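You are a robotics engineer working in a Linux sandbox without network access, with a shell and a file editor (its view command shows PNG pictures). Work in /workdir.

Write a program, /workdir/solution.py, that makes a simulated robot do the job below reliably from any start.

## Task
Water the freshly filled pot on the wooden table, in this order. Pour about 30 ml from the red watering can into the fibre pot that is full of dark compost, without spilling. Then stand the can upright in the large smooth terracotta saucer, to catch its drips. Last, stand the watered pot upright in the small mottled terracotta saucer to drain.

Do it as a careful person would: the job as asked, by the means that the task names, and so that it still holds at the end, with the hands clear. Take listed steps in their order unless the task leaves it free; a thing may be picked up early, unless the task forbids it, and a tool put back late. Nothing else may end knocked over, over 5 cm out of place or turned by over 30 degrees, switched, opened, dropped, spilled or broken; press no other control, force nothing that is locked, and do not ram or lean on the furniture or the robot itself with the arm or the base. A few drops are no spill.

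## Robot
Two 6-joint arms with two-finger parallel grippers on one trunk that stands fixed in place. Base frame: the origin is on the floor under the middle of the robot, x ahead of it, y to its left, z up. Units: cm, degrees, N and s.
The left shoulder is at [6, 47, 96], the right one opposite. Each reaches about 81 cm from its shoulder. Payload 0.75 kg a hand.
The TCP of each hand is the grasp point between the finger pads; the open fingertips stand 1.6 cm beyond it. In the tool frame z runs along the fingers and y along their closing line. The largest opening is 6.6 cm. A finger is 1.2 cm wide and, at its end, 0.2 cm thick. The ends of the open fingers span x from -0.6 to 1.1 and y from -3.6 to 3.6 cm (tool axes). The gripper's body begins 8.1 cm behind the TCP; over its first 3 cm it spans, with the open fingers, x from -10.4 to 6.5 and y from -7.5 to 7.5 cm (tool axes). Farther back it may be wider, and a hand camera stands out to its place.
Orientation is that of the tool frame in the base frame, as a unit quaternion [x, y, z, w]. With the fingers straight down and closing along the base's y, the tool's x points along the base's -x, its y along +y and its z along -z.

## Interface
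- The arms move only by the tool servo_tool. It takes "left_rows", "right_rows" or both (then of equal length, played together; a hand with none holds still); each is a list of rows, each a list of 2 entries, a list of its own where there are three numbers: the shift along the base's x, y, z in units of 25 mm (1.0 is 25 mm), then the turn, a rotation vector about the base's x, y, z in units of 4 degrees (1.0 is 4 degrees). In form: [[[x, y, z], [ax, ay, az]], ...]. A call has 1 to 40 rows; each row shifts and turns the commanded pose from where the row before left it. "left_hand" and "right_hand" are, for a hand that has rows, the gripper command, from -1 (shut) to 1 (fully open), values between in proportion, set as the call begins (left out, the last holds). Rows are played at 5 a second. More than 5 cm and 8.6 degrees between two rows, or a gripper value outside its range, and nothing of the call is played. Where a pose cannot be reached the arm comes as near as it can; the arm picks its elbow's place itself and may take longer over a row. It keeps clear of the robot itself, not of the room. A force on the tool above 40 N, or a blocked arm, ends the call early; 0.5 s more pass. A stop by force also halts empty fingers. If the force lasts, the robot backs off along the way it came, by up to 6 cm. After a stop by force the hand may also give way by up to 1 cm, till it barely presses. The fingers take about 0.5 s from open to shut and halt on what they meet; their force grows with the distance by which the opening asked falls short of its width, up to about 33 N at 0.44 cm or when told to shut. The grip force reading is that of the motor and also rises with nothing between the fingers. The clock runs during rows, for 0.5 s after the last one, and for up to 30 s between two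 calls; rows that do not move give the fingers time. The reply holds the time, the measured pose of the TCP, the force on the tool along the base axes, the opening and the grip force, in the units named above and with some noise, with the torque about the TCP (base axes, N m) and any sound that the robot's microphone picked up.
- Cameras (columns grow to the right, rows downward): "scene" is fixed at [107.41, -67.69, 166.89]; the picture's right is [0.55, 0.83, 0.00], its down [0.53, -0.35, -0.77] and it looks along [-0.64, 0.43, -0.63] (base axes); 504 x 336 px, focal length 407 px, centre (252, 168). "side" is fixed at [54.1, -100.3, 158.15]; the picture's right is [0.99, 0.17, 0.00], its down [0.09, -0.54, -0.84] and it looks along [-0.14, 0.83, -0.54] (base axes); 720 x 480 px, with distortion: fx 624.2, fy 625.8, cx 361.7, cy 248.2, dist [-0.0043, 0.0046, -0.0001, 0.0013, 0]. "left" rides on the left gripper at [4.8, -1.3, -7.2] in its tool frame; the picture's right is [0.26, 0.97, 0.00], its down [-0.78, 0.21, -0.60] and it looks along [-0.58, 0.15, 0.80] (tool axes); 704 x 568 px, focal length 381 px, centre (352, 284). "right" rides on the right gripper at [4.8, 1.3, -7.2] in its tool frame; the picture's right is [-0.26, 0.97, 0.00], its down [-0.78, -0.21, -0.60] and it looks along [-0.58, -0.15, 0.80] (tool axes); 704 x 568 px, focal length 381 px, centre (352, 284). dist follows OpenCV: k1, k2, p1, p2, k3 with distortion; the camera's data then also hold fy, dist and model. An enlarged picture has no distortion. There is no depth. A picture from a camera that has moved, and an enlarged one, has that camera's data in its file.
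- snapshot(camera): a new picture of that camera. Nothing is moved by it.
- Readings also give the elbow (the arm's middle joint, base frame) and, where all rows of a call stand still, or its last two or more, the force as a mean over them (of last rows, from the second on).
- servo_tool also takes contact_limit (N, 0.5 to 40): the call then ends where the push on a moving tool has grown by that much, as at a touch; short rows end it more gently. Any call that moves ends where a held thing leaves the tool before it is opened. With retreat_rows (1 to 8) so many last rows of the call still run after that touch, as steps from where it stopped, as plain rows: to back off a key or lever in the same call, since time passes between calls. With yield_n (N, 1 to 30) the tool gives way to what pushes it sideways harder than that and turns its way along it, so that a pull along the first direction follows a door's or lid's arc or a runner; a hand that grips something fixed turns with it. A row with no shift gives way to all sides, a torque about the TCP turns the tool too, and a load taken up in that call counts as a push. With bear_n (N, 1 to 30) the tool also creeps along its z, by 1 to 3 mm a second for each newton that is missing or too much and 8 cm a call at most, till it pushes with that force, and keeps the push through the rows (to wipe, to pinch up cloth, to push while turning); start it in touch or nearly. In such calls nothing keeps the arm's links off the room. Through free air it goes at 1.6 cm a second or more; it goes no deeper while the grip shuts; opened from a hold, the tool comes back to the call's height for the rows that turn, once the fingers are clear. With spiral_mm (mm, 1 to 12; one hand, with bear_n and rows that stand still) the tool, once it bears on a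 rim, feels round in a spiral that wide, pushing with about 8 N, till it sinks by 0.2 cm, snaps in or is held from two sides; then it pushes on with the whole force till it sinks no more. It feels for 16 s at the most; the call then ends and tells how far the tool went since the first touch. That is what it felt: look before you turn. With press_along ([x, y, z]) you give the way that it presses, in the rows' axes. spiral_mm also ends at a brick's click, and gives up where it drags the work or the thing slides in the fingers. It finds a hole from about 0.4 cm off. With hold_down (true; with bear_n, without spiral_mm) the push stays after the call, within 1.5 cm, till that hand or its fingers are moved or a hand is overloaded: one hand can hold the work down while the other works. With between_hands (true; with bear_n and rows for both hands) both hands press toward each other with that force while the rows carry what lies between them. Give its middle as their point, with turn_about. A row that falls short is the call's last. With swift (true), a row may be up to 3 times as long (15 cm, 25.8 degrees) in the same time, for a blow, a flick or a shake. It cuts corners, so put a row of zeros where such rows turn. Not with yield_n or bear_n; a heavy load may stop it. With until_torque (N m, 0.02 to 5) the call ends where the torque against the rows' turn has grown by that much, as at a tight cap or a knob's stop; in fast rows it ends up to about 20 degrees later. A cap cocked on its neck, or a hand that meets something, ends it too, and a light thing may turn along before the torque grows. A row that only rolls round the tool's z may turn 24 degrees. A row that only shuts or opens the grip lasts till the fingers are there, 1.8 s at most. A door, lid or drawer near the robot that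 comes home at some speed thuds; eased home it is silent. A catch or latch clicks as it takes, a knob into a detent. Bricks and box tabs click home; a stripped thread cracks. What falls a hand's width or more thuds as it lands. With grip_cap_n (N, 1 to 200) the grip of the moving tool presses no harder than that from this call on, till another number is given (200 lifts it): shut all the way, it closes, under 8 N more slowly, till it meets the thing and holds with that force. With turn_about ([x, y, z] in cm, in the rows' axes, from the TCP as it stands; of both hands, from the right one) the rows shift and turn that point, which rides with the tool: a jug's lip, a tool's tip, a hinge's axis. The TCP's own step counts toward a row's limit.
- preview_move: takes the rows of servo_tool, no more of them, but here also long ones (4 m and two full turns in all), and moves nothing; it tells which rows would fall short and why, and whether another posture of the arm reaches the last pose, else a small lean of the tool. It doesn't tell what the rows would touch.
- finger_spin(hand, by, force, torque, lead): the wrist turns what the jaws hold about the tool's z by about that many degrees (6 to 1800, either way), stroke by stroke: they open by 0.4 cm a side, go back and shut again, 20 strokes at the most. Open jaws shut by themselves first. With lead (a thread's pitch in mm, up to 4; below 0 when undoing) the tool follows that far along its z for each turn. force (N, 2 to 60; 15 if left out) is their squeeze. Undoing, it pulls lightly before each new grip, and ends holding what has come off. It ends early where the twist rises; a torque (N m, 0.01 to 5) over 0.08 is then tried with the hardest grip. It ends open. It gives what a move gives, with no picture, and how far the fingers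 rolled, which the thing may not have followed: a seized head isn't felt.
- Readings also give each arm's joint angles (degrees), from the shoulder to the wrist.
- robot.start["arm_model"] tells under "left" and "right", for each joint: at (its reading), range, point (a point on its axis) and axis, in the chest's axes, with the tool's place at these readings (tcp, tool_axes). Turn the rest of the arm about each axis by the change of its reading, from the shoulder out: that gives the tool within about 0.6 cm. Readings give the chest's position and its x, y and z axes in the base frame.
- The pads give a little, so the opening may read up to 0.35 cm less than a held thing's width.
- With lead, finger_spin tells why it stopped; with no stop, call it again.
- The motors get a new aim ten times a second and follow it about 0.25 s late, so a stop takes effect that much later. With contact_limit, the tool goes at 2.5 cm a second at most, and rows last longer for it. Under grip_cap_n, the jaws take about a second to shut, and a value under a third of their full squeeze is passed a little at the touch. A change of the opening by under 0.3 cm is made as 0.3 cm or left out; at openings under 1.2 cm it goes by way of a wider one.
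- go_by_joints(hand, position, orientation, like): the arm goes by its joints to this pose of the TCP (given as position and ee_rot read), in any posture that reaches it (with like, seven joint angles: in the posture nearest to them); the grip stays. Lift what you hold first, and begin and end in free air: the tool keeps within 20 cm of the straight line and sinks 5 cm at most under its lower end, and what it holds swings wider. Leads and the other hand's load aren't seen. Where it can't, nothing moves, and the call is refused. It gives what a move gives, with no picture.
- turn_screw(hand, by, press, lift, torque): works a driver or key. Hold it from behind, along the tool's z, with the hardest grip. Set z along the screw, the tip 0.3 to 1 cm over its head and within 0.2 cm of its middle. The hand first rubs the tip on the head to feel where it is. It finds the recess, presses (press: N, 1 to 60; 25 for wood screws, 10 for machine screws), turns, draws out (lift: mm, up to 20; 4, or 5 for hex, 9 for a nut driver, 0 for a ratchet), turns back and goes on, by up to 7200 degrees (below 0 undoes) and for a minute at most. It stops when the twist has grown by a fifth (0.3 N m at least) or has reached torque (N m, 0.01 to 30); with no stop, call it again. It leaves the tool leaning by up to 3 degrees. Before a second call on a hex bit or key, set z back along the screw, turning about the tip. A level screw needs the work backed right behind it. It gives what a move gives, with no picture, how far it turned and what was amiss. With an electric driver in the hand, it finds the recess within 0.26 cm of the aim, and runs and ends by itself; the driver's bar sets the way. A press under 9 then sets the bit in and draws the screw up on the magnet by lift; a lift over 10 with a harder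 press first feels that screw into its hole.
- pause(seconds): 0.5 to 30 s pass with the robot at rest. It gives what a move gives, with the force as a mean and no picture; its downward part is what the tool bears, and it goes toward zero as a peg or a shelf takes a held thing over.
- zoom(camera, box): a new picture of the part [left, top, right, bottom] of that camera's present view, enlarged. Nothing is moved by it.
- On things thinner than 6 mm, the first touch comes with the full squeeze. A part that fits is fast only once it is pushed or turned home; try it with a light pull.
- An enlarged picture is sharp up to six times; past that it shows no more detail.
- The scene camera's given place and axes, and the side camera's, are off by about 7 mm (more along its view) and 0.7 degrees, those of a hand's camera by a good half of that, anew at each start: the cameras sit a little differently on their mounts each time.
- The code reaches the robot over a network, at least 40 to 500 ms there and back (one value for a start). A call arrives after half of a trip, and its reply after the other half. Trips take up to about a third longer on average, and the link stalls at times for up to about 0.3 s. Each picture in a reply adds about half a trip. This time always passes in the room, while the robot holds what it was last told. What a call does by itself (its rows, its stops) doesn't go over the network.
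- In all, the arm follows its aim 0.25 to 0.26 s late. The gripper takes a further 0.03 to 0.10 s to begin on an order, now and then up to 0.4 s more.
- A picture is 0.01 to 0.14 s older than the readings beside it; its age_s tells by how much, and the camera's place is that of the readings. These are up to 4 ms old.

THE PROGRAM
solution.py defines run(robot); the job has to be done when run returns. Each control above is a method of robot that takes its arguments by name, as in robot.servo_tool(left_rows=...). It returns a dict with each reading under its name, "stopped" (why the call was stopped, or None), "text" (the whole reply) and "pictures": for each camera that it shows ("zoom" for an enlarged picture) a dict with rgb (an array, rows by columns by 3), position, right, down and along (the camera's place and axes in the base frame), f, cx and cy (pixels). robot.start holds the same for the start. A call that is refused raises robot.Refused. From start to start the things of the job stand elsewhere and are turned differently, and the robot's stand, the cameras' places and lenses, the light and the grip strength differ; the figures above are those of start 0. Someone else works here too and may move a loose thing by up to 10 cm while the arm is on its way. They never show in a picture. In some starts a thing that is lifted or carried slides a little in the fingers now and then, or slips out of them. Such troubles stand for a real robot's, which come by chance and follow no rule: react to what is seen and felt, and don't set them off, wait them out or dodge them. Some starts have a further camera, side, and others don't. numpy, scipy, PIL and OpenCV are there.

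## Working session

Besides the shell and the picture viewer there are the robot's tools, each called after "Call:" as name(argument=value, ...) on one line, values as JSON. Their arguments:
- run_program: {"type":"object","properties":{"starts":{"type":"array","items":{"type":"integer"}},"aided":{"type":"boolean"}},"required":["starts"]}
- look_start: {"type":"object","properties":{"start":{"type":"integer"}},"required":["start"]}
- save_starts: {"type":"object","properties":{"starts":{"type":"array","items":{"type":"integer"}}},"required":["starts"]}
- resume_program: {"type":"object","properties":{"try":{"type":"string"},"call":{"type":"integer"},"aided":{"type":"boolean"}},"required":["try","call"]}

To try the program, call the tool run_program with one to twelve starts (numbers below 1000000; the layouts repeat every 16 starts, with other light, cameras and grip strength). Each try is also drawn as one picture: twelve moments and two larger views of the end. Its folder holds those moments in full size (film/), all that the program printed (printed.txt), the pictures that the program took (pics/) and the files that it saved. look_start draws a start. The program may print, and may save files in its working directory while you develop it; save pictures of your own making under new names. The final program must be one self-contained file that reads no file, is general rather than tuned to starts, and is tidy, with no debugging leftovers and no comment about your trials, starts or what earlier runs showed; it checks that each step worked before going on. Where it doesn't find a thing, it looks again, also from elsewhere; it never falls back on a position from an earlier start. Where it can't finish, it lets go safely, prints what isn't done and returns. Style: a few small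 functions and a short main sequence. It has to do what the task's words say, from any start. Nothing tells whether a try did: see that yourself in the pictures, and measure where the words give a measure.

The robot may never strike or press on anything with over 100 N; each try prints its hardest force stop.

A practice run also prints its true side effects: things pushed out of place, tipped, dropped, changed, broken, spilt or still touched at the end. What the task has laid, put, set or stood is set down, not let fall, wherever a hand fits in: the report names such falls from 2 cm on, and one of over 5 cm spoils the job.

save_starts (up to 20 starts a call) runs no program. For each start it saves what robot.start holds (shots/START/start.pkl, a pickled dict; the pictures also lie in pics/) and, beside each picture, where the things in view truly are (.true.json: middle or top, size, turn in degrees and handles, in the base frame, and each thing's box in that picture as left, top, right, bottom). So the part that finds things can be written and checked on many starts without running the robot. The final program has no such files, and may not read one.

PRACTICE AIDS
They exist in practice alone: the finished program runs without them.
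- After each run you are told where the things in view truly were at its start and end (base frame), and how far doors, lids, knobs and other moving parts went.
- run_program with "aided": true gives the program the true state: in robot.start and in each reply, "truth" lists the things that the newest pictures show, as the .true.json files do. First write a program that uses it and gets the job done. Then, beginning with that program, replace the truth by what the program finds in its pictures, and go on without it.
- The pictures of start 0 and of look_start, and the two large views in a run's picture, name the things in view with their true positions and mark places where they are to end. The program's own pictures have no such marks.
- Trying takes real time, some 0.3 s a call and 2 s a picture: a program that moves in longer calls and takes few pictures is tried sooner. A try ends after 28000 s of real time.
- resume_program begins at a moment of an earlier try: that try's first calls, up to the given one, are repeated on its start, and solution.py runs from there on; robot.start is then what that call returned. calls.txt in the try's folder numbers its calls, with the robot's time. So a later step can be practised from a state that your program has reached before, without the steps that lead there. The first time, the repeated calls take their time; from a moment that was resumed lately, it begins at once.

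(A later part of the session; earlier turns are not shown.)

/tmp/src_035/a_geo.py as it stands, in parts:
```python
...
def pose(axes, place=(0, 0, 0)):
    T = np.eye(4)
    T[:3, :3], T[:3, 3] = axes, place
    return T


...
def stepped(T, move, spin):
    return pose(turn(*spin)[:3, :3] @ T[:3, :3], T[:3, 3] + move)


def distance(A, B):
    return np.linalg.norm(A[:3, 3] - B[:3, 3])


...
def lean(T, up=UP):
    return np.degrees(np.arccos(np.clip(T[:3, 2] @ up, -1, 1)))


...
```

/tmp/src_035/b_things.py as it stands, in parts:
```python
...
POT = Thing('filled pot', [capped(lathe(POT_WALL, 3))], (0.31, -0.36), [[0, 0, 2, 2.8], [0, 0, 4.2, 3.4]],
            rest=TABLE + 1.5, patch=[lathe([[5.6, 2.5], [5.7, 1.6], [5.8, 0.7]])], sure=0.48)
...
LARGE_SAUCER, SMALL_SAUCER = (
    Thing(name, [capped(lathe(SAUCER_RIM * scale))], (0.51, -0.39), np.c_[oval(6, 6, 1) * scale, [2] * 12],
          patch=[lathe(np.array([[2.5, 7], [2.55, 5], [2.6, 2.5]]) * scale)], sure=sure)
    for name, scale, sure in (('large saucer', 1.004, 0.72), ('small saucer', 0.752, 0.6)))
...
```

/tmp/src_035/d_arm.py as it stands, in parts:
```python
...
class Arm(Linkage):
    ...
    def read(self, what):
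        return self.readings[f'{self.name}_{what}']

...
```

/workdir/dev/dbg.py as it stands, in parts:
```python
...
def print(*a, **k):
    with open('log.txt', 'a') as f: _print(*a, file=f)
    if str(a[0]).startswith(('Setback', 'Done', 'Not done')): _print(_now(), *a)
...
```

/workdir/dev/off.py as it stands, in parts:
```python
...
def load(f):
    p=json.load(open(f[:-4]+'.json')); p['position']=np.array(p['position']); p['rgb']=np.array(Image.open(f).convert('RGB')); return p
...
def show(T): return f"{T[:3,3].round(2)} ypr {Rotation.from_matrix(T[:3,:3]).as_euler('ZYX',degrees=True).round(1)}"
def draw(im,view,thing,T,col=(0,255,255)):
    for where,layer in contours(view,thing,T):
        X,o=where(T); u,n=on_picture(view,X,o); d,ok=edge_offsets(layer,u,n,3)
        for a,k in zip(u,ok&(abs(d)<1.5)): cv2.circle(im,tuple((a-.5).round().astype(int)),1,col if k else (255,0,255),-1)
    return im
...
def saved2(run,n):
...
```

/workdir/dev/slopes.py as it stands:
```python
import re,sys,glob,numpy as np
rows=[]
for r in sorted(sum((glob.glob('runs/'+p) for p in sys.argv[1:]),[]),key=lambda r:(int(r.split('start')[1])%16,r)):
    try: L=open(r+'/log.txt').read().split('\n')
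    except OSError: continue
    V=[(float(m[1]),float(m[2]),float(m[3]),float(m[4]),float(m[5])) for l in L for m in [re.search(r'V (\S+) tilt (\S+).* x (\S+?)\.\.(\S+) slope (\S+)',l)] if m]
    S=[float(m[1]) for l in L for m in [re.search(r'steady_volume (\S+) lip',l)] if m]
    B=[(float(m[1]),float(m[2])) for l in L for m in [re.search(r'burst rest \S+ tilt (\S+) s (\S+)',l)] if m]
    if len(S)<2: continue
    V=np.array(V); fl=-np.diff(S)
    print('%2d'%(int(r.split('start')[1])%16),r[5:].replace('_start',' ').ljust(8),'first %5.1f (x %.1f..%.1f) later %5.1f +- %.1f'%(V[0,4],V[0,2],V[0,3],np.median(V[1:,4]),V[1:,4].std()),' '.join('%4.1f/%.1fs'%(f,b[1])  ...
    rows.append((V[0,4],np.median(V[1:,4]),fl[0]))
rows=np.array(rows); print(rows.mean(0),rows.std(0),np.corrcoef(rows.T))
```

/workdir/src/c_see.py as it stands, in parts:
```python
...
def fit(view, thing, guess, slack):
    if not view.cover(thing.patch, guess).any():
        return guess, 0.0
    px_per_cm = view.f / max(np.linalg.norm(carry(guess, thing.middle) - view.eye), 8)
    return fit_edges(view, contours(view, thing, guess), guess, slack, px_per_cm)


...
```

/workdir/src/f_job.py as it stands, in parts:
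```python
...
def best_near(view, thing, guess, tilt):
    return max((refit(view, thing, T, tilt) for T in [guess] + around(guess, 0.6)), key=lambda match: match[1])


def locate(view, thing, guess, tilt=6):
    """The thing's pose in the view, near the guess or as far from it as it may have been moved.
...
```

```bash
cd /workdir; python3 dev/slopes.py '036*'; grep levelled runs/036*/log.txt; cut -c1-170 runs/036_start189/log.txt | head -90
```

```text
 0 036 192  first   0.8 (x -4.4..-1.4) later   0.4 +- 0.2  1.6/1.8s  9.9/1.8s 13.9/2.5s  3.8/0.5s sum 29
 2 036 194  first  -0.0 (x -4.1..-1.2) later  -0.4 +- 0.2  0.2/1.8s  2.8/1.8s  9.4/1.8s 10.2/2.6s 13.3/1.5s sum 36
 3 036 163  first   0.1 (x -4.1..1.0) later   0.1 +- 0.2  0.5/1.8s  6.3/1.8s 11.1/3.0s  8.3/2.6s  4.5/1.0s sum 31
 5 036 197  first  -0.0 (x -3.5..1.3) later  -0.5 +- 0.1  0.3/1.8s -0.2/1.8s  0.7/1.8s  5.7/1.8s 10.4/3.0s  9.5/3.0s  3.3/0.9s sum 30
 8 036 200  first   0.2 (x -4.4..0.0) later   0.1 +- 0.1  0.4/1.8s  0.3/1.8s  6.6/1.8s 12.2/3.0s  6.4/2.0s  4.4/1.1s sum 30
11 036 203  first   0.3 (x -4.5..-0.2) later   0.3 +- 0.3 -1.6/1.8s  8.4/1.8s  9.6/3.0s 13.1/3.0s sum 30
15 036 191  first  -0.0 (x -3.6..-1.0) later  -1.1 +- 0.4 -1.2/1.8s  7.4/1.8s  6.9/3.0s  5.9/3.0s  9.7/3.0s sum 29
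[ 0.2        -0.16428571  0.02857143] [0.26726124 0.49187272 1.00671217] [[1.         0.72266144 0.47255315]
 [0.72266144 1.         0.38885507]
 [0.47255315 0.38885507 1.        ]]
runs/036_start163/log.txt:  74.0 levelled by 4.3
runs/036_start191/log.txt:  79.4 levelled by 3.9
runs/036_start192/log.txt:  67.2 levelled by 0.0
runs/036_start194/log.txt:  84.1 levelled by 2.5
runs/036_start197/log.txt:  90.2 levelled by 3.2
runs/036_start200/log.txt:  86.0 levelled by 4.9
runs/036_start203/log.txt:  69.5 levelled by 7.2
   0.0 find watering can [ 61.34 -20.73] -90 [0.9, 0.5, 0.88, 0.88, 0.5, 0.65, 0.91, 0.9]
   0.0 find filled pot [58.08  6.13] 0 [0.69, 0.37, 0.28, 0.7, 0.0, 0.38, 0.75, 0.83]
   0.0 find large saucer [ 49.76 -22.38] 0 [1.0, 0.19, 1.0, 0.58, 0.98]
   0.0 find small saucer [59.79 23.09] 0 [1.0, 0.31, 1.0, 0.13, 1.0, 1.0]
  10.1 find watering can [ 62.96 -20.56] -90 [0.87, 0.43, 0.49, 0.88, 0.49, 0.65, 0.9, 0.89]
  10.1 plan_grasp [-2.9  0.  15.8] ypr [  0. -16. -90.] q [  52.   18.  114.   62.  -63. -146.]
  20.7   see#24 waterin [ 61.98 -19.78  86.78] ypr [-86.5   0.2   2.3] 0.87/18 off 2.2 d 18 L
  23.7   see#25 waterin [ 61.9  -19.77  86.61] ypr [-86.6   0.2   2.2] 0.93/15 off 0.2 d 15 T
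  26.4   see#26 waterin [ 61.88 -19.94  86.42] ypr [-86.7   0.3   2.3] 0.98/15 off 0.2 d 12 T
  32.0   see#27 waterin [ 61.43 -20.1   86.22] ypr [-86.5  -0.2  -0.7] 0.96/15 off 0.5 d 7 T
  41.0 pick width 0.72 force 31.1 tool in thing [-2.91  0.1  15.63] ypr [ -0.9 -15.8 -87.4] bias [0.   0.   1.22] ypr [-0.  -0.2 -0.7] mount [0. 0. 0.] 0.60
  41.0 find filled pot [57.96  6.23] 0 [0.77, 0.4, 0.57, 0.62, 0.27, 0.33, 0.91, 0.74]
  58.8 watch [-28.  10.  60. 156. -72.  -8.] eye [ 1. 16. 30.]
  58.8   see#32 waterin [37.18  1.44 95.96] ypr [ 7.1 11.1 -0.7] 0.93/18 off 4.1 d 39 L
  58.8   see#32 filled  [55.39  4.42 88.48] ypr [-6.9  3.5 -4.8] 0.80/42 off 5.5 d 39 L
  65.9 bring err [-0.05 -0.   -0.11  0.02  0.32  0.09] width 0.74
  65.9   see#33 waterin [32.66  0.78 91.69] ypr [ 6.9 11.  -1. ] 0.90/15 off 1.0 d 44 T
  65.9   see#33 filled  [55.7   4.13 87.87] ypr [-8.6  1.4 -2.9] 0.77/15 off 0.7 d 39 T
  69.5 bring err [-0.25  0.07 -0.12  0.08  0.35  0.5 ] width 0.74
  69.5   see#34 waterin [32.92  1.33 89.79] ypr [ 7.3 11.2 -0.7] 0.93/15 off 0.2 d 45 T
  69.5   see#34 filled  [55.65  4.41 88.32] ypr [-11.4   1.8  -3. ] 0.67/15 off 0.5 d 39 T
  72.4 bring err [-0.32  0.09 -0.05  0.25  0.51  0.33] width 0.74
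  72.4   see#35 waterin [33.03  1.71 90.37] ypr [ 7.7 11.5 -0.3] 0.93/15 off 0.1 d 45 T
  72.4   see#35 filled  [55.67  4.35 88.21] ypr [-13.8   1.5  -3. ] 0.64/15 off 0.1 d 39 T
  77.2   see#36 waterin [32.9   1.83 89.93] ypr [ 7.7 11.6 -0.1] 0.94/18 off 0.5 d 44 L
  77.2   see#36 filled  [56.63  5.03 88.27] ypr [-3.  -6.2 -0.1] 0.43/28 off 4.6 d 38 L
Setback: the filled pot does not show where it should.
  99.5 find filled pot [58.01  6.17] 0 [0.75, 0.36, 0.34, 0.67, 0.15, 0.0, 0.85, 0.75]
 113.5 watch [-40.  16.  51.   5.  81. 130.] eye [-0. 15. 27.]
 113.5   see#41 waterin [39.32  0.27 95.64] ypr [ 6.3  7.6 -0.2] 0.98/20 off 5.0 d 37 L
 113.5   see#41 filled  [57.39  3.51 88.55] ypr [-9.2  0.  -4. ] 0.67/42 off 5.9 d 39 L
 121.2 bring err [-0.07 -0.06 -0.36 -0.12  0.14  0.35] width 0.62
 121.2   see#42 waterin [34.28 -0.25 90.45] ypr [ 6.2  8.2 -0.6] 0.94/15 off 1.4 d 42 T
 121.2   see#42 filled  [57.46  3.58 88.49] ypr [-14.1  -0.8  -2.6] 0.63/15 off 0.1 d 39 T
 123.7 bring err [ 0.2  -0.04  0.03  0.04 -0.44 -0.25] width 0.62
 123.7   see#43 waterin [34.98  1.01 89.42] ypr [6.2 7.7 0. ] 0.87/15 off 0.3 d 42 T
 123.7   see#43 filled  [57.44  3.9  88.87] ypr [-16.9  -1.2  -1.1] 0.65/15 off 0.5 d 39 T
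 126.6   see#44 waterin [34.51  1.16 89.12] ypr [6.1 8.3 0.2] 0.95/18 off 0.6 d 42 L
 126.6   see#44 filled  [56.8   3.93 88.68] ypr [-7.5 -2.  -1.3] 0.52/28 off 5.7 d 40 L
Setback: the filled pot does not show where it should.
 142.6 find filled pot [58.    6.16] 0 [0.76, 0.35, 0.59, 0.69, 0.33, 0.35, 0.84, 0.75]
 154.2 watch [-19.  24.  55. -56.  84. -66.] eye [ 0. 14. 25.]
 154.2   see#49 waterin [39.57  1.55 96.65] ypr [7.7 8.9 1.2] 0.99/28 off 5.5 d 29 L
 154.2   see#49 filled  [57.55  5.24 89.1 ] ypr [-3.6  0.4 -0.6] 0.59/28 off 5.9 d 39 L
Setback: the filled pot does not show where it should.
 183.6 set_down [ 61.43 -20.1   86.22] ypr [-86.5  -0.2  -0.7]
 191.5 find watering can [ 62.7 -22.7] -90 [0.86, 0.52, 0.4, 0.87, 0.49, 0.6, 0.91, 0.88]
 191.5 plan_grasp [-2.9  0.  15.8] ypr [  0. -16. -90.] q [  50.   16.  119.   60.  -63. -144.]
 200.7   see#54 waterin [ 61.72 -21.9   86.75] ypr [-86.5   0.1   2.3] 0.93/18 off 2.2 d 18 L
 202.8   see#55 waterin [ 61.61 -21.9   86.59] ypr [-86.5   0.1   2.2] 0.94/15 off 0.2 d 15 T
 205.1   see#56 waterin [ 61.64 -22.04  86.37] ypr [-86.6   0.2   2.2] 0.98/15 off 0.3 d 12 T
 210.1   see#57 waterin [ 61.62 -22.22  86.16] ypr [-86.7   0.3   2. ] 0.90/15 off 0.3 d 7 T
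 219.2 pick width 0.74 force 30.6 tool in thing [-3.13  0.42 15.74] ypr [  0.  -16.5 -90.1] bias [0.   0.   1.16] ypr [0.  0.3 2. ] mount [0. 0. 0.] 0.60
 219.2 find filled pot [57.89  6.35] 0 [0.74, 0.38, 0.29, 0.73, 0.33, 0.5, 0.89, 0.72]
 236.0 watch [-39.  18.  58.   5.  70. 137.] eye [ 4. 12. 24.]
 236.0   see#62 waterin [38.5   0.55 95.84] ypr [11.  12.1 -0.2] 0.98/18 off 4.8 d 32 L
 236.0   see#62 filled  [57.93  5.79 92.95] ypr [ 0.3 -5.8 -0.1] 0.38/28 off 3.4 d 30 L
Setback: the filled pot does not show where it should.
 251.7 find filled pot [57.98  6.19] 0 [0.77, 0.42, 0.35, 0.69, 0.38, 0.22, 0.86, 0.77]
 265.5 watch [-40.  21.  50.  10.  82. 130.] eye [ 3. 14. 25.]
 265.5   see#67 waterin [38.57  0.37 95.64] ypr [14.3 12.5  0.2] 0.97/18 off 4.6 d 33 L
 265.5   see#67 filled  [57.84  3.65 88.17] ypr [ 0.8  1.5 -5.2] 0.75/42 off 4.2 d 36 L
 269.9 bring err [-0.16 -0.13  0.02 -0.05  0.42  0.08] width 0.74
 269.9   see#68 waterin [35.69 -2.17 92.12] ypr [14.1 13.  -0.1] 0.93/15 off 0.4 d 38 T
 269.9   see#68 filled  [57.86  3.76 88.16] ypr [-1.   0.5 -4.1] 0.70/15 off 0.1 d 36 T
 272.2 bring err [-0.07  0.01 -0.13  0.07  0.18  0.34] width 0.74
 272.2   see#69 waterin [35.99 -1.82 90.84] ypr [14.4 12.9  0.3] 0.92/15 off 0.1 d 39 T
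 272.2   see#69 filled  [57.85  3.79 88.24] ypr [-3.1  0.3 -4. ] 0.70/15 off 0.1 d 36 T
 275.2   see#70 waterin [35.8  -1.66 90.41] ypr [13.9 12.8  0.6] 0.93/18 off 0.6 d 38 L
 275.2   see#70 filled  [57.47  4.27 88.26] ypr [ 3.5 -0.4  0.9] 0.56/28 off 3.5 d 36 L
Setback: the filled pot does not show where it should.
 306.4 set_down [ 61.62 -22.22  86.16] ypr [-86.7   0.3   2. ]
 314.3 find watering can [ 62.46 -24.05] -83 [0.44, 0.5, 0.5, 0.88, 0.89, 0.43, 0.89, 0.89]
 314.3 plan_grasp [-2.9  0.  15.8] ypr [-20.7 -15.  -84.4] q [  55.   27.  108.   70.  -78. -147.]
 323.7   see#75 waterin [ 61.1  -23.3   86.94] ypr [-79.4  -0.3   1.5] 0.89/18 off 2.5 d 17 L
 325.9   see#76 waterin [ 61.19 -23.24  86.77] ypr [-79.5  -0.2   1.9] 0.93/15 off 0.2 d 15 T
 328.0   see#77 waterin [ 62.28 -22.54  86.47] ypr [-79.9  -0.2   2.5] 0.94/15 off 1.3 d 12 T
 333.1   see#78 waterin [ 61.5  -22.76  86.27] ypr [-76.4   1.2  -2.6] 0.73/15 off 0.8 d 5 T
 337.2   see#79 waterin [ 61.55 -22.74  86.08] ypr [-76.5   1.1  -2.6] 0.83/15 off 0.2 d 6 T
 345.3 pick width 0.62 force 31.3 tool in thing [-2.61  0.07 15.85] ypr [-20.9 -14.7 -84.6] bias [0.   0.   1.08] ypr [ 0.   1.1 -2.6] mount [0.27 0.31 1.21] 0.69
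 345.3 find filled pot [57.93  6.29] 0 [0.73, 0.55, 0.4, 0.71, 0.33, 0.0, 0.91, 0.75]
 360.8 watch [ -25.   18.   63.  -40.   83. -127.] eye [ 1. 12. 23.]
 360.8   see#84 waterin [35.12 -1.77 92.85] ypr [5.7 8.5 4.9] 0.25/28 off 4.2 d 34 L
Setback: the watering can does not show where it should.
 376.8 find filled pot [58.02  6.12] 0 [0.77, 0.34, 0.49, 0.7, 0.25, 0.26, 0.87, 0.75]
 390.3 watch [-41.  18.  50.  12.  80. 126.] eye [ 1. 15. 27.]
 390.3   see#89 waterin [36.79 -7.3  90.2 ] ypr [ 8.7 14.   1.8] 0.35/28 off 10.0 d 44 L
Setback: the watering can does not show where it should.
 429.1 set_down [ 61.55 -22.74  86.08] ypr [-76.5   1.1  -2.6]
Not done, as the watering can does not show where it should: watering the pot, standing the can in the large saucer, standing the pot in the small saucer.
```

```bash
cd /workdir; grep -E "water_volume|burst|steady|see#.*waterin|bring" runs/036_start194/log.txt | cut -c1-170 | head -70; sed -n '/plan_seat/,/set_down/p' runs/036_start203/log.txt | cut -c1-170 | head -70
```

```text
  26.1   see#24 waterin [ 67.79 -29.03  85.11] ypr [96.   1.9 -0.7] 0.86/18 off 0.4 d 16 L
  29.5   see#25 waterin [ 67.73 -29.01  85.06] ypr [95.8  1.9 -0.6] 0.89/15 off 0.1 d 12 T
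  35.0   see#26 waterin [ 67.68 -29.12  85.05] ypr [95.8  1.9 -0.4] 0.94/15 off 0.1 d 9 T
  43.3   see#27 waterin [ 67.57 -28.96  85.02] ypr [97.4  0.8  0.1] 0.84/15 off 0.2 d 5 T
  67.1   see#32 waterin [ 63.41 -20.76  92.95] ypr [106.7  15.   -5.2] 0.89/18 off 1.1 d 40 L
  75.2 bring err [ 0.34  0.21  0.63  0.2  -0.99  0.19] width 0.68
  75.2   see#33 waterin [ 61.55 -20.32  93.84] ypr [106.8  15.5  -5.5] 0.95/15 off 0.0 d 38 T
  79.9 bring err [-0.18  0.01 -0.1  -0.09 -0.02  0.01] width 0.68
  79.9   see#34 waterin [ 61.17 -20.3   92.33] ypr [107.2  15.5  -4.6] 0.92/15 off 0.0 d 40 T
  84.1   see#35 waterin [ 61.25 -20.34  92.74] ypr [106.8  15.7  -4.9] 0.89/18 off 0.4 d 41 L
  84.1 water_volume V 261.2 tilt 17.7 lat 28 fwd 25 n 40/40 x -4.1..-1.2 slope -0.0
  89.7 bring err [ 0.14  0.16  0.05  0.25 -0.17 -0.13] width 0.68
  89.7   see#36 waterin [ 61.94 -21.62  93.35] ypr [106.2  22.2  -5.2] 0.85/15 off 0.1 d 42 T
  93.3 bring err [-0.03  0.13 -0.06  0.13 -0.03  0.14] width 0.68
  93.3   see#37 waterin [ 61.73 -21.65  92.5 ] ypr [106.6  22.4  -4.7] 0.87/15 off 0.1 d 42 T
  93.3   see#38 waterin [ 61.7  -21.66  92.39] ypr [106.7  22.4  -4.6] 0.87/15 off 0.1 d 42 T
  93.3 water_volume V 258.7 tilt 24.5 lat 27 fwd 18 n 50/52 x -4.1..-0.4 slope -0.5
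  93.3   see#39 waterin [ 61.67 -21.66  92.27] ypr [106.8  22.4  -4.5] 0.88/15 off 0.1 d 43 T
  93.3 water_volume V 259.3 tilt 24.4 lat 26 fwd 18 n 49/52 x -4.1..-0.4 slope -0.3
  93.3 steady_volume 259.0 lip [-2.28  0.19 10.01]
 106.6 burst rest 24.5 tilt 33.5 s 1.77 poured~ 13.0
 106.6   see#40 waterin [ 62.08 -21.67  92.44] ypr [106.6  22.5  -4.7] 0.90/15 off 0.2 d 43 T
 106.6 water_volume V 259.0 tilt 24.5 lat 27 fwd 18 n 49/52 x -4.1..-0.3 slope -0.3
 106.6   see#41 waterin [ 62.05 -21.71  92.45] ypr [106.6  22.5  -4.7] 0.89/15 off 0.0 d 43 T
 106.6 water_volume V 258.5 tilt 24.5 lat 27 fwd 18 n 48/50 x -4.1..-0.4 slope 0.0
 106.6 steady_volume 258.8 lip [-2.45 -0.17 10.1 ]
 117.2 burst rest 24.5 tilt 34.4 s 1.77 poured~ 13.3
 117.2   see#42 waterin [ 62.01 -21.8   92.27] ypr [106.7  22.5  -4.8] 0.91/15 off 0.2 d 43 T
 117.2 water_volume V 253.6 tilt 24.5 lat 26 fwd 18 n 47/49 x -4.2..-0.6 slope -0.3
 117.2   see#43 waterin [ 62.01 -21.84  92.23] ypr [106.8  22.5  -4.7] 0.90/15 off 0.0 d 43 T
 117.2 water_volume V 256.0 tilt 24.5 lat 26 fwd 18 n 48/50 x -4.2..-0.6 slope -0.5
 117.2   see#44 waterin [ 61.99 -21.86  92.25] ypr [106.7  22.5  -4.8] 0.88/15 off 0.0 d 43 T
 117.2 water_volume V 256.0 tilt 24.5 lat 26 fwd 18 n 48/50 x -4.2..-0.6 slope -0.5
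 117.2 steady_volume 256.0 lip [-2.59  0.04  9.95]
 127.8 burst rest 24.5 tilt 35.3 s 1.77 poured~ 16.1
 127.8   see#45 waterin [ 61.84 -21.67  92.36] ypr [107.   22.5  -4.5] 0.88/15 off 0.1 d 43 T
 127.8 water_volume V 247.8 tilt 24.5 lat 26 fwd 18 n 48/51 x -4.1..-0.5 slope -0.5
 127.8   see#46 waterin [ 61.82 -21.68  92.4 ] ypr [107.   22.4  -4.5] 0.87/15 off 0.0 d 43 T
 127.8 water_volume V 245.4 tilt 24.4 lat 26 fwd 18 n 48/50 x -4.1..-0.4 slope -0.3
 127.8   see#47 waterin [ 61.81 -21.72  92.41] ypr [107.   22.4  -4.6] 0.88/15 off 0.0 d 43 T
 127.8 water_volume V 246.7 tilt 24.4 lat 26 fwd 18 n 47/50 x -4.1..-0.5 slope -0.5
 127.8   see#48 waterin [ 61.83 -21.76  92.41] ypr [106.9  22.5  -4.6] 0.89/15 off 0.0 d 43 T
 127.8 water_volume V 246.6 tilt 24.5 lat 26 fwd 18 n 46/49 x -4.1..-0.6 slope -0.3
 127.8 steady_volume 246.6 lip [-2.43  0.23 10.15]
 139.9 burst rest 24.5 tilt 35.7 s 2.61 poured~ 25.4
 139.9   see#49 waterin [ 62.17 -21.54  92.43] ypr [105.9  22.7  -6.4] 0.89/15 off 0.2 d 43 T
 139.9 water_volume V 236.6 tilt 24.8 lat 25 fwd 17 n 45/47 x -4.1..-0.5 slope -0.3
 139.9   see#50 waterin [ 62.17 -21.59  92.43] ypr [105.7  22.9  -6.6] 0.90/15 off 0.0 d 44 T
 139.9 water_volume V 236.1 tilt 25.0 lat 25 fwd 16 n 46/48 x -4.1..-0.5 slope -0.3
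 139.9 steady_volume 236.4 lip [-2.35 -0.11 10.07]
 148.2 burst rest 24.5 tilt 36.0 s 1.46 poured~ 29.0
 148.2   see#51 waterin [ 62.19 -21.7   92.49] ypr [106.6  22.7  -5. ] 0.85/15 off 0.1 d 44 T
 148.2 water_volume V 225.5 tilt 24.7 lat 26 fwd 17 n 47/49 x -4.1..-0.4 slope -0.5
 148.2   see#52 waterin [ 62.19 -21.7   92.5 ] ypr [106.7  22.7  -5. ] 0.84/15 off 0.0 d 44 T
 148.2 water_volume V 222.6 tilt 24.7 lat 26 fwd 17 n 48/51 x -4.1..-0.4 slope -0.6
 148.2   see#53 waterin [ 62.17 -21.72  92.49] ypr [106.7  22.6  -5. ] 0.87/15 off 0.0 d 44 T
 148.2 water_volume V 223.1 tilt 24.7 lat 26 fwd 17 n 48/50 x -4.2..-0.3 slope -0.6
 148.2 steady_volume 223.1 lip [-2.46 -0.01 10.25]
 171.7   see#58 waterin [ 42.97 -20.49  90.71] ypr [167.2   6.2  -4.7] 0.95/18 off 1.9 d 36 L
 177.2 bring err [ 0.09 -0.08 -0.02  0.04 -0.03 -0.11] width 0.59
 177.2   see#59 waterin [ 43.66 -20.73  87.1 ] ypr [167.1   6.5  -5. ] 0.95/15 off 0.2 d 38 T
 191.6   see#60 waterin [ 43.84 -20.83  86.26] ypr [166.7   3.9  -3.1] 0.97/15 off 0.4 d 39 T
 240.5 bring err [-0.17  0.08 -0.05 -0.28  0.18  0.31] width 5.04
 244.0 bring err [-0.13 -0.04 -0.18 -0.29  0.11  0.15] width 5.04
 128.7 plan_seat [ 38.06 -19.3   85.8 ] ypr [104.8   0.    0. ] q [  52.   -8.  140. -129.   52.   75.]
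 139.9 watch [-35.  30.  69. 124. -57.  23.] eye [ 22. -20.  19.]
 139.9   see#52 waterin [ 39.98 -22.22  93.15] ypr [113.4   8.8  10.8] 0.91/28 off 4.5 d 32 L
 139.9   see#52 large s [ 38.53 -20.83  88.45] ypr [-3.7  6.8 -4.4] 1.00/42 off 2.2 d 35 L
 139.9 aim load in target [-2.5   0.08  4.45] ypr [-0.   0.6 -0.4]
 144.1 bring err [ 0.06 -0.12 -0.02 -0.21 -0.2  -0.13] width 0.69
 144.1   see#53 waterin [ 39.21 -19.99  93.05] ypr [113.3   8.5  11.1] 0.89/15 off 0.4 d 32 T
 144.1   see#53 large s [ 38.51 -20.85  88.46] ypr [-15.8   5.7  -5.7] 0.97/57 off 0.0 d 35 T
 144.1 aim load in target [-0.15 -0.07  4.72] ypr [-0.   0.3 -0.1]
 150.4 bring err [ 0.26 -0.08  0.18 -0.04 -0.64 -0.03] width 0.69
 150.4   see#54 waterin [ 38.88 -19.81  90.71] ypr [113.3   8.7  11. ] 0.91/15 off 0.8 d 34 T
 150.4   see#54 large s [ 38.3  -22.73  87.22] ypr [-17.5   2.7  -7.6] 0.96/33 off 2.3 d 38 T
 150.4 aim load in target [ 1.93 -0.92  4.05] ypr [-0.   0.4 -0.1]
 156.2 bring err [-0.29  0.34 -0.01  0.61  0.36  0.54] width 0.69
 156.2   see#55 waterin [ 38.48 -21.3   90.98] ypr [113.3   6.4  10.7] 0.89/15 off 0.4 d 34 T
 156.2   see#55 large s [ 38.64 -20.49  88.85] ypr [-28.4   4.4  -6.7] 1.00/55 off 2.8 d 35 T
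 156.2 aim load in target [-0.97  0.85  1.88] ypr [ 0.  -1.8 -0.4]
 160.6 bring err [-0.13  0.05 -0.05 -0.49  0.04  0.25] width 0.69
 160.6   see#56 waterin [ 39.4  -20.04  93.27] ypr [113.9   9.2  11. ] 0.88/15 off 0.7 d 32 T
 160.6   see#56 large s [ 38.71 -20.46  89.62] ypr [-36.1   2.7 -12.2] 0.71/15 off 0.8 d 35 T
 160.6 aim load in target [-0.42 -0.08  3.72] ypr [-0.   1.1 -0.2]
 163.1 bring err [-0.01 -0.03 -0.12 -0.59 -0.27  0.18] width 0.69
 163.1   see#57 waterin [ 38.8  -19.75  91.24] ypr [114.1   8.6  11.1] 0.93/15 off 0.4 d 33 T
 163.1   see#57 large s [ 38.53 -21.58  88.  ] ypr [-40.6   0.9  -7.3] 0.93/57 off 2.0 d 36 T
 163.1 aim load in target [ 1.1  -0.3   3.56] ypr [-0.   0.5 -0.1]
 166.2 bring err [-0.12 -0.07 -0.16 -0.65  0.02  0.01] width 0.69
 166.2   see#58 waterin [ 38.95 -20.97  91.84] ypr [114.    8.8  11.4] 0.90/15 off 0.3 d 33 T
 166.2   see#58 large s [ 38.62 -20.66  88.77] ypr [-50.9   1.2  -8.5] 1.00/15 off 1.2 d 35 T
 166.2 aim load in target [-0.85  0.41  2.96] ypr [0.  0.7 0.2]
 168.6 bring err [-0.07 -0.08 -0.18 -0.61  0.02 -0.07] width 0.69
 168.6   see#59 waterin [ 39.16 -20.13  93.01] ypr [113.9   8.8  11.4] 0.89/15 off 0.3 d 32 T
 168.6   see#59 large s [ 38.68 -20.48  89.62] ypr [-58.4  -2.3 -12.5] 0.72/15 off 0.9 d 35 T
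Setback: the watering can does not come to rest over the large saucer.
 183.9 find large saucer [ 38.07 -19.34] 0 [1.0, 0.2, 1.0, 0.27, 0.98, 1.0]
 183.9 plan_seat [ 38.07 -19.34  85.8 ] ypr [104.8   0.    0. ] q [  52.   -8.  140. -129.   52.   75.]
 195.1 watch [-35.  27.  69. 130. -56.  11.] eye [ 23. -20.  21.]
 195.1   see#64 waterin [ 39.54 -22.11  93.52] ypr [113.    9.2  11. ] 0.92/18 off 4.8 d 35 L
 195.1   see#64 large s [ 38.22 -20.94  88.93] ypr [-4.7  6.7 -5. ] 1.00/42 off 2.1 d 38 L
 195.1 aim load in target [-2.27  0.05  4.37] ypr [0.  0.5 0.3]
 198.2 bring err [ 0.02  0.04 -0.11 -0.26 -0.08  0.11] width 0.69
 198.2   see#65 waterin [ 38.88 -19.98  93.49] ypr [113.1   9.   10.6] 0.93/15 off 0.5 d 34 T
 198.2   see#65 large s [ 38.24 -21.01  89.29] ypr [-15.5   6.7  -8.5] 0.83/15 off 0.4 d 38 T
 198.2 aim load in target [ 0.05 -0.19  4.36] ypr [-0.   0.4 -0.1]
 200.9 bring err [ 0.09 -0.04 -0.02 -0.02 -0.07 -0.34] width 0.62
 200.9   see#66 waterin [ 38.28 -20.31  90.95] ypr [111.3   9.5   9.5] 0.93/15 off 0.4 d 36 T
 200.9   see#66 large s [ 38.18 -21.42  89.12] ypr [-22.9   4.6 -10.6] 0.77/15 off 0.4 d 38 T
 200.9 aim load in target [ 0.7  -0.14  2.02] ypr [-0.   0.5 -0.9]
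 203.5 bring err [-0.01 -0.03 -0.16 -0.24 -0.08 -0.  ] width 0.6
 203.5   see#67 waterin [ 38.83 -20.91  93.09] ypr [111.2   9.1  10.2] 0.92/15 off 0.4 d 35 T
 203.5   see#67 large s [ 38.25 -21.01  89.08] ypr [-32.9   3.6  -8.6] 1.00/15 off 0.4 d 38 T
 203.5 aim load in target [-0.74  0.15  3.98] ypr [-0.   0.1 -0.2]
 205.6 bring err [-0.17 -0.08 -0.12 -0.22  0.13  0.24] width 0.6
 205.6   see#68 waterin [ 38.63 -20.26  93.3 ] ypr [111.4   9.1  10.6] 0.92/15 off 0.1 d 35 T
 205.6   see#68 large s [ 38.29 -20.97  89.54] ypr [-41.4   1.4 -11.7] 0.81/15 off 0.5 d 38 T
 205.6 aim load in target [-0.06  0.12  3.84] ypr [0.  0.2 0.2]
 208.0 bring err [-0.12  0.05 -0.03 -0.2  -0.05  0.34] width 0.6
 208.0   see#69 waterin [ 38.2  -20.2   91.21] ypr [111.8   9.1  10.5] 0.93/15 off 0.4 d 36 T
 208.0   see#69 large s [ 38.32 -20.88  89.03] ypr [-52.8   0.7  -8.1] 0.97/49 off 0.5 d 38 T
 208.0 aim load in target [0.34 0.28 2.25] ypr [0.  0.2 0. ]
 210.7 bring err [ 0.    0.03  0.05  0.11 -0.02 -0.06] width 0.6
 210.7   see#70 waterin [ 38.46 -20.37  90.76] ypr [111.7   8.7  10.4] 0.92/15 off 0.1 d 36 T
 210.7   see#70 large s [ 38.31 -20.92  89.01] ypr [-60.   -0.5  -8.2] 1.00/33 off 0.0 d 38 T
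 210.7 aim load in target [ 0.18 -0.    1.83] ypr [ 0.  -0.2 -0.1]
 210.7 aim load in target [ 0.18 -0.    1.83] ypr [ 0.  -0.2 -0.1]
 223.9 set_down [ 37.38 -17.58  86.14] ypr [105.   -3.9   3.2]
 261.5 plan_seat [52.65 29.75 85.6 ] ypr [29.8  0.   0. ] q [ -42.   13.  110.   57.   51. -111.]
 265.1 pot_in_fingers [-0.21  0.03  0.33] ypr [ 0.   3.2 -0. ] lean 51
 265.1   see#84 small s [52.14 29.62 84.03] ypr [-1.6  0.3 -6.3] 0.97/18 off 0.8 d 16 L
 265.1 aim load in target [-5.5  -0.09  5.49] ypr [0.  3.  0.2]
 266.9 bring err [-0.02 -0.04 -0.08 -0.02  0.08  0.09] width 4.83
```

```bash
cd /workdir; sed -n 1,40p dev/t41.py; cat dev/t51.py | head -40; nproc
```

```text
exec(open('/workdir/dev/off.py').read())
import re
MODE=['']
def contours(view,thing,T):
    whole = functools.partial(outline, view, thing)
    blind = np.where(cv2.dilate(np.uint8(view.hidden), np.ones((5, 5))), np.nan, 0)
    red=view.rgb @ np.float32([1, -2, 1])
    if 'gate' in MODE[0]: red=np.where(cv2.dilate(np.uint8(view.coloured(CAN)),np.ones((7,7))),red,np.maximum(red,0))
    elif 'raw' not in MODE[0]: red=np.maximum(red,0)
    return [(whole, blind+red), (functools.partial(near_rim, view, CAN_RIM), -red if 'freerim' in MODE[0] else -blind-red)]
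def discs(view,balls):
    m=np.zeros(view.shape,np.uint8)
    for p,r in zip(view.project(balls[:,:3]),view.f*balls[:,3]/view.depth(balls[:,:3])): cv2.circle(m,tuple(np.int32(p).tolist()),int(r),1,-1)
    return m>0
def seq(run):
    L=open(f'runs/{run}/log.txt').read().split('\n'); out=[]; ups=[]; on=False; hold=None; nw=0
    for l in L:
        m=re.search(r'pick width.*tool in thing \[(.*?)\] ypr \[(.*?)\]',l)
        if m and not on: hold=pose(Rotation.from_euler('ZYX',np.array(m[2].split(),float),degrees=True).as_matrix(),np.array(m[1].split(),float))
        if 'water_volume V' in l and not on: on=True; out=[[n,False]]
        m=re.search(r'see#(\d+) filled .* ypr \[(.*?)\]',l)
        if m:
            n=int(m[1])
            if on: ups.append(Rotation.from_euler('ZYX',np.array(m[2].split(),float),degrees=True).as_matrix()[:,2]); out.append([n,False])
        if on and 'water_volume V' in l: out[-1][1]=True
        if on and ' burst ' in l: out.append([None,float(l.split(' s ')[1].split()[0])])
        if on and ('plan_seat' in l or 'Setback' in l or ' watch ' in l): break
    return out,unit(np.mean(ups,0)),hold
def step(v,g,first):
    if 'prior' in MODE[0] and not first:
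        return fit(v,CAN,g,(.25,.25,.25,.5,.5,.5) if 'tight' not in MODE[0] else (.1,.1,.1,.25,.25,.25))
    return best_near(v,CAN,g,6)
if __name__=='__main__':
  for run in sys.argv[2:]:
    S,up,tool=seq(run); print(run); V={n:saved2(run,n) for n,_ in S if n is not None}; H={n:V[n][0].hidden.copy() for n in V}
    for MODE[0] in sys.argv[1].split(','):
        last=None; groups=[[]]; sc=[]; off=[]; sl=[]
        for n,vol in S:
            if n is None: groups.append([]); continue
            v,d=V[n]; g,T0=d[CAN]; g=T0 if last is None else last[1]@inv(last[0])@g
# locate saucers from displaced guesses
import sys
src=open('/workdir/dev/off.py').read().replace('/workdir/src/',sys.argv[1]+'/'); exec(src)
g=np.random.default_rng(1); res=collections.defaultdict(list)
for pat in sys.argv[2:]:
  for run,n,names in views(pat):
    if not any('saucer' in x for x in names): continue
    v,d=saved2(run,n)
    for th in (LARGE_SAUCER,SMALL_SAUCER):
        if th not in d or distance(*d[th])<.35: continue
        T=d[th][1]
        for r in (2,5,9):
            a=g.uniform(0,6.28); G=stepped(T,[r*np.cos(a),r*np.sin(a),g.normal()*.8],np.r_[g.normal(size=2)*1.2,0])
            try: e=distance(locate(v,th,G,1.5),T)
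            except Setback: e=np.nan
            res[th.name,r].append(e)
            if not e<.8: print(run,n,th.name,r,'%.1f'%e)
for k,r in sorted(res.items()): r=np.array(r); print(k,len(r),'none',np.isnan(r).sum(),'wrong',(r>.8).sum(),'median %.2f'%np.nanmedian(r))
2
```

```bash
cd /workdir; cat dev/off.py; cat > dev/t52.py <<'EOF'
# how well does a target's own fit tell the vertical?
exec(open('/workdir/dev/off.py').read())
import re
g=np.random.default_rng(1); res=collections.defaultdict(list)
for d in sorted(sum((glob.glob('runs/'+p) for p in sys.argv[1:]),[])):
    run=d[5:]; L=pickle.load(open(d+'/log.pkl','rb')); seen=set()
    txt=open(d+'/log.txt').read()
    for (n0,a,_,T0,_),(n,b,G,T,_) in zip(L,L[1:]):
        if n0!=n or 'can' not in a or b in seen: continue
        seen.add(b); th=POT if 'pot' in b else LARGE_SAUCER
        v,_=saved2(run,n); out=[]
        for k in range(2):
            t=g.uniform(0,6.28); s=g.uniform(0,6.28)
            Q=stepped(pose(G[:3,:3],T[:3,3]),[4*np.cos(t),4*np.sin(t),g.normal()*1.5],[7*np.cos(s),7*np.sin(s),0])
            try:
                R=locate(v,th,Q,6); e=(lean(R,G[:3,2]),distance(R,T))
            except Setback: e=(np.nan,np.nan)
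            res[b].append(e); out+=e
        print(run,b,np.round(out,1),flush=True)
for k,r in res.items(): r=np.array(r); print(k,len(r),'none',np.isnan(r[:,0]).sum(),'lean pct',np.nanpercentile(r[:,0],[50,80,95]).round(1),'pos',np.nanpercentile(r[:,1],[50,80,95]).round(1))
EOF
(python3 dev/t52.py '033*' > /tmp/a.txt &  python3 dev/t52.py '035*' > /tmp/b.txt; wait); cat /tmp/a.txt /tmp/b.txt
```

```text
import sys,json,glob,pickle,time
from PIL import Image
exec(''.join(open(f).read() for f in sorted(glob.glob('/workdir/src/*.py'))))
np.set_printoptions(suppress=True,linewidth=200,precision=2)
def load(f):
    p=json.load(open(f[:-4]+'.json')); p['position']=np.array(p['position']); p['rgb']=np.array(Image.open(f).convert('RGB')); return p
def truth_poses(tr):
    out={}
    for t in tr:
        c=np.array(t['centre']); n=t['name']
        if 'watering' in n: out[CAN]=shift(*c-[0,0,8.3])@turn(z=t['yaw']+180)@shift(-4.35)
        if 'filled' in n: out[POT]=shift(*c-[0,0,2.97])
        if 'saucer' in n: out[LARGE_SAUCER if t['size'][0]>13 else SMALL_SAUCER]=shift(c[0],c[1],85)
    return out
def start_truth(i):
    out={}
    for cam in ('scene','side'):
        tr=json.load(open(f'/workdir/shots/{i%16}/pics/000_{cam}.true.json')); out.update(truth_poses(tr if isinstance(tr,list) else tr['things']))
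    return out
def show(T): return f"{T[:3,3].round(2)} ypr {Rotation.from_matrix(T[:3,:3]).as_euler('ZYX',degrees=True).round(1)}"
def draw(im,view,thing,T,col=(0,255,255)):
    for where,layer in contours(view,thing,T):
        X,o=where(T); u,n=on_picture(view,X,o); d,ok=edge_offsets(layer,u,n,3)
        for a,k in zip(u,ok&(abs(d)<1.5)): cv2.circle(im,tuple((a-.5).round().astype(int)),1,col if k else (255,0,255),-1)
    return im
def saved(run,n):
    p=pickle.load(open(f'/workdir/runs/{run}/v{n:03d}.pkl','rb')); p['rgb']=np.array(Image.open(f'/workdir/runs/{run}/v{n:03d}_raw.png').convert('RGB')); v=View(p)
    L=[e for e in pickle.load(open(f'/workdir/runs/{run}/log.pkl','rb')) if e[0]==n]; v.eye=L[0][4]; v.raw=p['rgb']
    by={t.name:t for t in (CAN,POT,LARGE_SAUCER,SMALL_SAUCER)}
    return v,{by[e[1]]:(e[2],e[3]) for e in L}
CAMS=pickle.load(open('/workdir/dev/cam.pkl','rb'))
BY={t.name:t for t in (CAN,POT,LARGE_SAUCER,SMALL_SAUCER)}
def saved2(run,n):
    v,d=saved(run,n); p=pickle.load(open(f'/workdir/runs/{run}/v{n:03d}.pkl','rb'))
    import os
    if os.path.exists(f'/workdir/runs/{run}/v{n:03d}_hid.png'):
        v.hidden=cv2.imread(f'/workdir/runs/{run}/v{n:03d}_hid.png',0)>0
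    elif abs(v.f-381)<25 and v.shape==(568,704):
        best=None
        for side in CAMS:
            tool=pose(v.axes.T,np.array(p['position']))@inv(CAMS[side])
            for w in (6.6,3.8,5.0):
                if (w==5.0)!=(list(d)==[SMALL_SAUCER]): continue
                g=[(FINGER+[0,w/2,0])*[1,s,1] for s in (1,-1)]; m=v.cover(g,tool)>0; band=(cv2.dilate(np.uint8(m),np.ones((25,25)))>0); inn=m&~(cv2.erode(np.uint8(m),np.ones((25,25)))>0)
                sc=v.light[band&~m].mean()-v.light[inn].mean()
                if w==5.0: m=v.cover(g+[carry(inv(shift(-.2,0,3.6)@turn(y=132)),POT.grids[0])],tool)>0
                if best is None or sc>best[0]: best=(sc,m)
        v.hidden=best[1]
    return v,d
def views(pattern):
    import os
    for r in sorted(glob.glob('/workdir/runs/'+pattern)):
        run=os.path.basename(r)
        for n in sorted({e[0] for e in pickle.load(open(r+'/log.pkl','rb'))}): yield run,n,[e[1] for e in pickle.load(open(r+'/log.pkl','rb')) if e[0]==n]
033_start160 filled pot [1.3 0.1 1.3 0. ]
033_start160 large saucer [0.9 0.1 0.9 0.1]
033_start161 filled pot [0.7 0.  0.5 0. ]
033_start161 large saucer [0.2 0.  0.2 0. ]
033_start162 filled pot [1.2 0.  1.3 0. ]
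033_start162 large saucer [0.8 0.1 0.8 0.1]
033_start163 filled pot [1.1 0.1 1.3 0. ]
033_start163 large saucer [1.  0.1 1.  0.1]
033_start164 filled pot [3.3 0.1 3.6 0.2]
033_start164 large saucer [0.2 0.  0.2 0.1]
033_start165 filled pot [0.6 0.  0.6 0. ]
033_start165 large saucer [0.4 0.2 0.4 0.2]
033_start166 filled pot [1.  0.1 1.1 0. ]
033_start166 large saucer [0.3 0.2 0.4 0.2]
033_start167 filled pot [0.9 0.  0.9 0. ]
033_start167 large saucer [0.4 0.1 0.4 0.1]
033_start168 filled pot [0.5 0.  0.5 0. ]
033_start168 large saucer [0.6 0.2 0.7 0.1]
033_start169 filled pot [0.5 0.  0.6 0. ]
033_start169 large saucer [0.3 0.1 0.3 0.1]
033_start170 filled pot [1.3 0.  1.4 0. ]
033_start170 large saucer [1.1 0.2 1.1 0.2]
033_start171 filled pot [0.9 0.  1.  0. ]
033_start171 large saucer [nan nan nan nan]
filled pot 24 none 0 lean pct [1.  1.3 3. ] pos [0.  0.1 0.1]
large saucer 24 none 2 lean pct [0.4 0.9 1.1] pos [0.1 0.2 0.2]
035_start188 filled pot [0.9 0.  0.7 0.1]
035_start188 large saucer [0.5 0.  0.5 0. ]
035_start189 filled pot [0.6 0.  0.4 0. ]
035_start189 large saucer [1.1 0.  1.  0. ]
035_start190 filled pot [1. 0. 1. 0.]
035_start190 large saucer [0.4 0.  0.4 0. ]
035_start191 filled pot [0.6 0.  0.6 0. ]
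035_start191 large saucer [0.2 0.  0.2 0. ]
035_start192 filled pot [0.2 0.  0.1 0. ]
035_start192 large saucer [0.5 0.  0.6 0. ]
035_start193 filled pot [0.8 0.  0.8 0. ]
035_start193 large saucer [0.9 0.  0.9 0. ]
035_start194 filled pot [0.3 0.  0.4 0. ]
035_start194 large saucer [0.3 0.  0.4 0. ]
035_start197 filled pot [0.8 0.  1.  0.2]
035_start197 large saucer [0.3 0.  0.3 0. ]
035_start198 filled pot [1.6 0.  1.6 0. ]
035_start198 large saucer [0.4 0.  0.4 0. ]
035_start200 filled pot [5.6 0.  5.5 0. ]
035_start200 large saucer [2.5 0.2 0.9 0.1]
035_start201 filled pot [0.7 0.  0.7 0. ]
035_start201 large saucer [0.5 0.  0.4 0. ]
035_start203 filled pot [0.7 0.  0.6 0. ]
035_start203 large saucer [0.9 0.1 0.9 0.1]
filled pot 24 none 0 lean pct [0.7 1.  4.9] pos [0.  0.  0.1]
large saucer 24 none 0 lean pct [0.5 0.9 1.1] pos [0.  0.  0.1]
```

```bash
cd /workdir; cat > dev/t53.py <<'EOF'
exec(open('/workdir/dev/off.py').read())
for d in sorted(sum((glob.glob('runs/'+p) for p in sys.argv[1:]),[])):
    run=d[5:]; L=pickle.load(open(d+'/log.pkl','rb')); out=[]; first=None
    for (n,b,G,T,_) in L:
        if 'small' not in b: continue
        v,_=saved2(run,n)
        try:
            R=locate(v,SMALL_SAUCER,G,6); first=R if first is None else first
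            out+=[lean(R,G[:3,2]),distance(R,T),lean(R,first[:3,2]),fit(v,SMALL_SAUCER,R,(.01,)*6)[1]]
        except Setback: out+=[np.nan]*4
    print(run,np.round(out,1),flush=True)
EOF
(python3 dev/t53.py '033*' > /tmp/a.txt &  python3 dev/t53.py '035*' > /tmp/b.txt; wait); cat /tmp/a.txt /tmp/b.txt; grep -n "large s" runs/033_start171/log.txt
```

```text
033_start160 [0.8 0.  0.  1.  1.  0.  0.4 1.  0.9 0.1 0.5 0.7]
033_start161 [1.6 0.  0.  1.  1.4 0.  0.5 0.9 0.3 0.1 0.1 0.8]
033_start162 [0.9 0.  0.  1.  1.4 0.1 0.5 1.  1.5 0.1 0.8 0.8]
033_start163 [0.8 0.  0.  1.  0.7 0.1 0.5 1.  1.  0.3 0.5 0.7]
033_start164 [3.2 0.1 0.  1.  2.9 0.1 0.5 1.  0.2 0.1 0.5 0.7]
033_start165 [2.9 0.1 0.  1.  2.2 0.1 0.9 1.  0.8 0.1 0.7 0.8]
033_start166 [3.1 0.1 0.  0.9 2.8 0.1 0.6 0.9 0.6 0.  0.7 0.8]
033_start167 [0.7 0.  0.  0.9 1.  0.1 0.3 0.9 0.6 0.1 0.3 0.8]
033_start168 [1.5 0.  0.  1.  1.5 0.  0.1 1.  1.1 0.1 0.3 0.8]
033_start169 [4.5 0.1 0.  1.  3.7 0.1 0.9 1.  0.9 0.1 0.3 0.8]
033_start170 [0.7 0.  0.  0.9 0.6 0.1 0.2 0.9 0.8 0.1 0.5 0.8]
033_start171 [0.6 0.1 0.  0.9 0.7 0.1 0.1 0.9 0.4 0.  0.5 0.8]
035_start188 [0.4 0.  0.  1.  0.3 0.  0.2 1.  0.9 0.1 1.1 0.8]
035_start189 [2.4 0.  0.  1.  2.7 0.  0.3 1.  0.3 0.  0.4 0.8]
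035_start190 [1.3 0.  0.  1.  1.7 0.1 0.5 1.  0.8 0.1 0.2 0.8]
035_start191 [0.5 0.  0.  1.  0.7 0.  0.2 1.  0.4 0.  0.6 0.8]
035_start192 [1.3 0.  0.  1.  0.8 0.  0.6 1.  1.  0.  0.3 0.7]
035_start193 [1.8 0.  0.  1.  2.  0.  0.4 1.  0.5 0.  0.8 0.7]
035_start194 [2.5 0.1 0.  1.  2.  0.  0.8 1.  0.4 0.  0.6 0.8]
035_start197 [0.6 0.  0.  1.  0.7 0.  0.2 1.  0.8 0.1 0.9 0.8]
035_start198 [2.2 0.  0.  0.9 2.6 0.  0.4 1.  1.2 0.1 1.4 0.8]
035_start200 [2.1 0.2 0.  1.  1.7 0.1 0.5 1.  1.  0.  0.8 0.8]
035_start201 [1.2 0.  0.  1.  1.4 0.  0.6 1.  0.4 0.  0.5 0.8]
035_start203 [1.4 0.  0.  0.9 1.6 0.1 0.2 0.9 0.4 0.  0.3 0.8]
3:   0.0 find large saucer [ 37.95 -19.5 ] 0 [0.87, 0.51, 0.86, 0.35, 0.57, 0.68]
91: 157.6 find large saucer [ 34.24 -17.32] 0 [0.85, 0.55, 0.37, 0.5, 0.29, 0.78]
98: 170.5   see#63 large s [ 38.7  -19.59  87.24] ypr [ 5.6  7.5 -2.9] 0.71/42 off 4.2 d 33 L
102: 177.4   see#64 large s [ 38.82 -19.7   87.11] ypr [ 5.6  7.  -3.1] 0.68/15 off 0.2 d 33 T
106: 180.8   see#65 large s [ 38.76 -19.66  87.17] ypr [ 5.6  7.1 -3.1] 0.70/15 off 0.1 d 33 T
110: 183.7   see#66 large s [ 38.82 -19.62  87.16] ypr [ 5.6  7.1 -3.1] 0.75/15 off 0.1 d 32 T
114: 197.5   see#67 large s [ 38.84 -19.61  87.12] ypr [ 5.6  7.1 -3.2] 0.79/15 off 0.0 d 32 T
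```

```bash
cd /workdir; cat > /tmp/t.py <<'EOF'
exec(open('/workdir/dev/off.py').read())
ims=[]
for n in (63,64,66):
    v,d=saved2('033_start171',n); G,T=d[LARGE_SAUCER]
    for tilt in (1.5,6):
        R,s=best_near(v,LARGE_SAUCER,T,tilt); print(n,tilt,show(R),s)
        try: print('  locate',show(locate(v,LARGE_SAUCER,G,tilt)))
        except Setback as e: print('  ',e)
    ims.append(draw(v.raw[...,::-1].copy(),v,LARGE_SAUCER,R))
cv2.imwrite('my/a.png',np.hstack(ims))
EOF
python3 /tmp/t.py
```

```text
63 1.5 [ 38.66 -19.95  87.1 ] ypr [ 5.2  7.6 -2.7] 1.0
  locate [ 38.68 -19.94  87.09] ypr [ 5.2  7.5 -2.6]
63 6 [ 38.68 -19.85  87.16] ypr [ 5.6  7.6 -2.4] 1.0
  locate [ 38.65 -19.92  87.13] ypr [ 6.3  7.8 -2.5]
64 1.5 [ 38.87 -19.83  87.23] ypr [ 5.8  6.7 -3.1] 1.0
  locate [ 38.91 -19.76  87.31] ypr [ 6.1  6.5 -3.1]
64 6 [ 39.07 -19.47  87.62] ypr [ 5.7  5.9 -3.5] 1.0
  locate [ 39.12 -19.42  87.78] ypr [ 5.7  5.7 -4.2]
66 1.5 [ 38.86 -19.62  87.31] ypr [ 4.7  6.9 -2.6] 1.0
  locate [ 38.88 -19.56  87.35] ypr [ 4.7  6.8 -2.5]
66 6 [ 38.9  -19.59  87.34] ypr [ 5.6  6.7 -2.5] 1.0
  locate [ 38.89 -19.59  87.33] ypr [ 5.6  6.7 -2.5]
```

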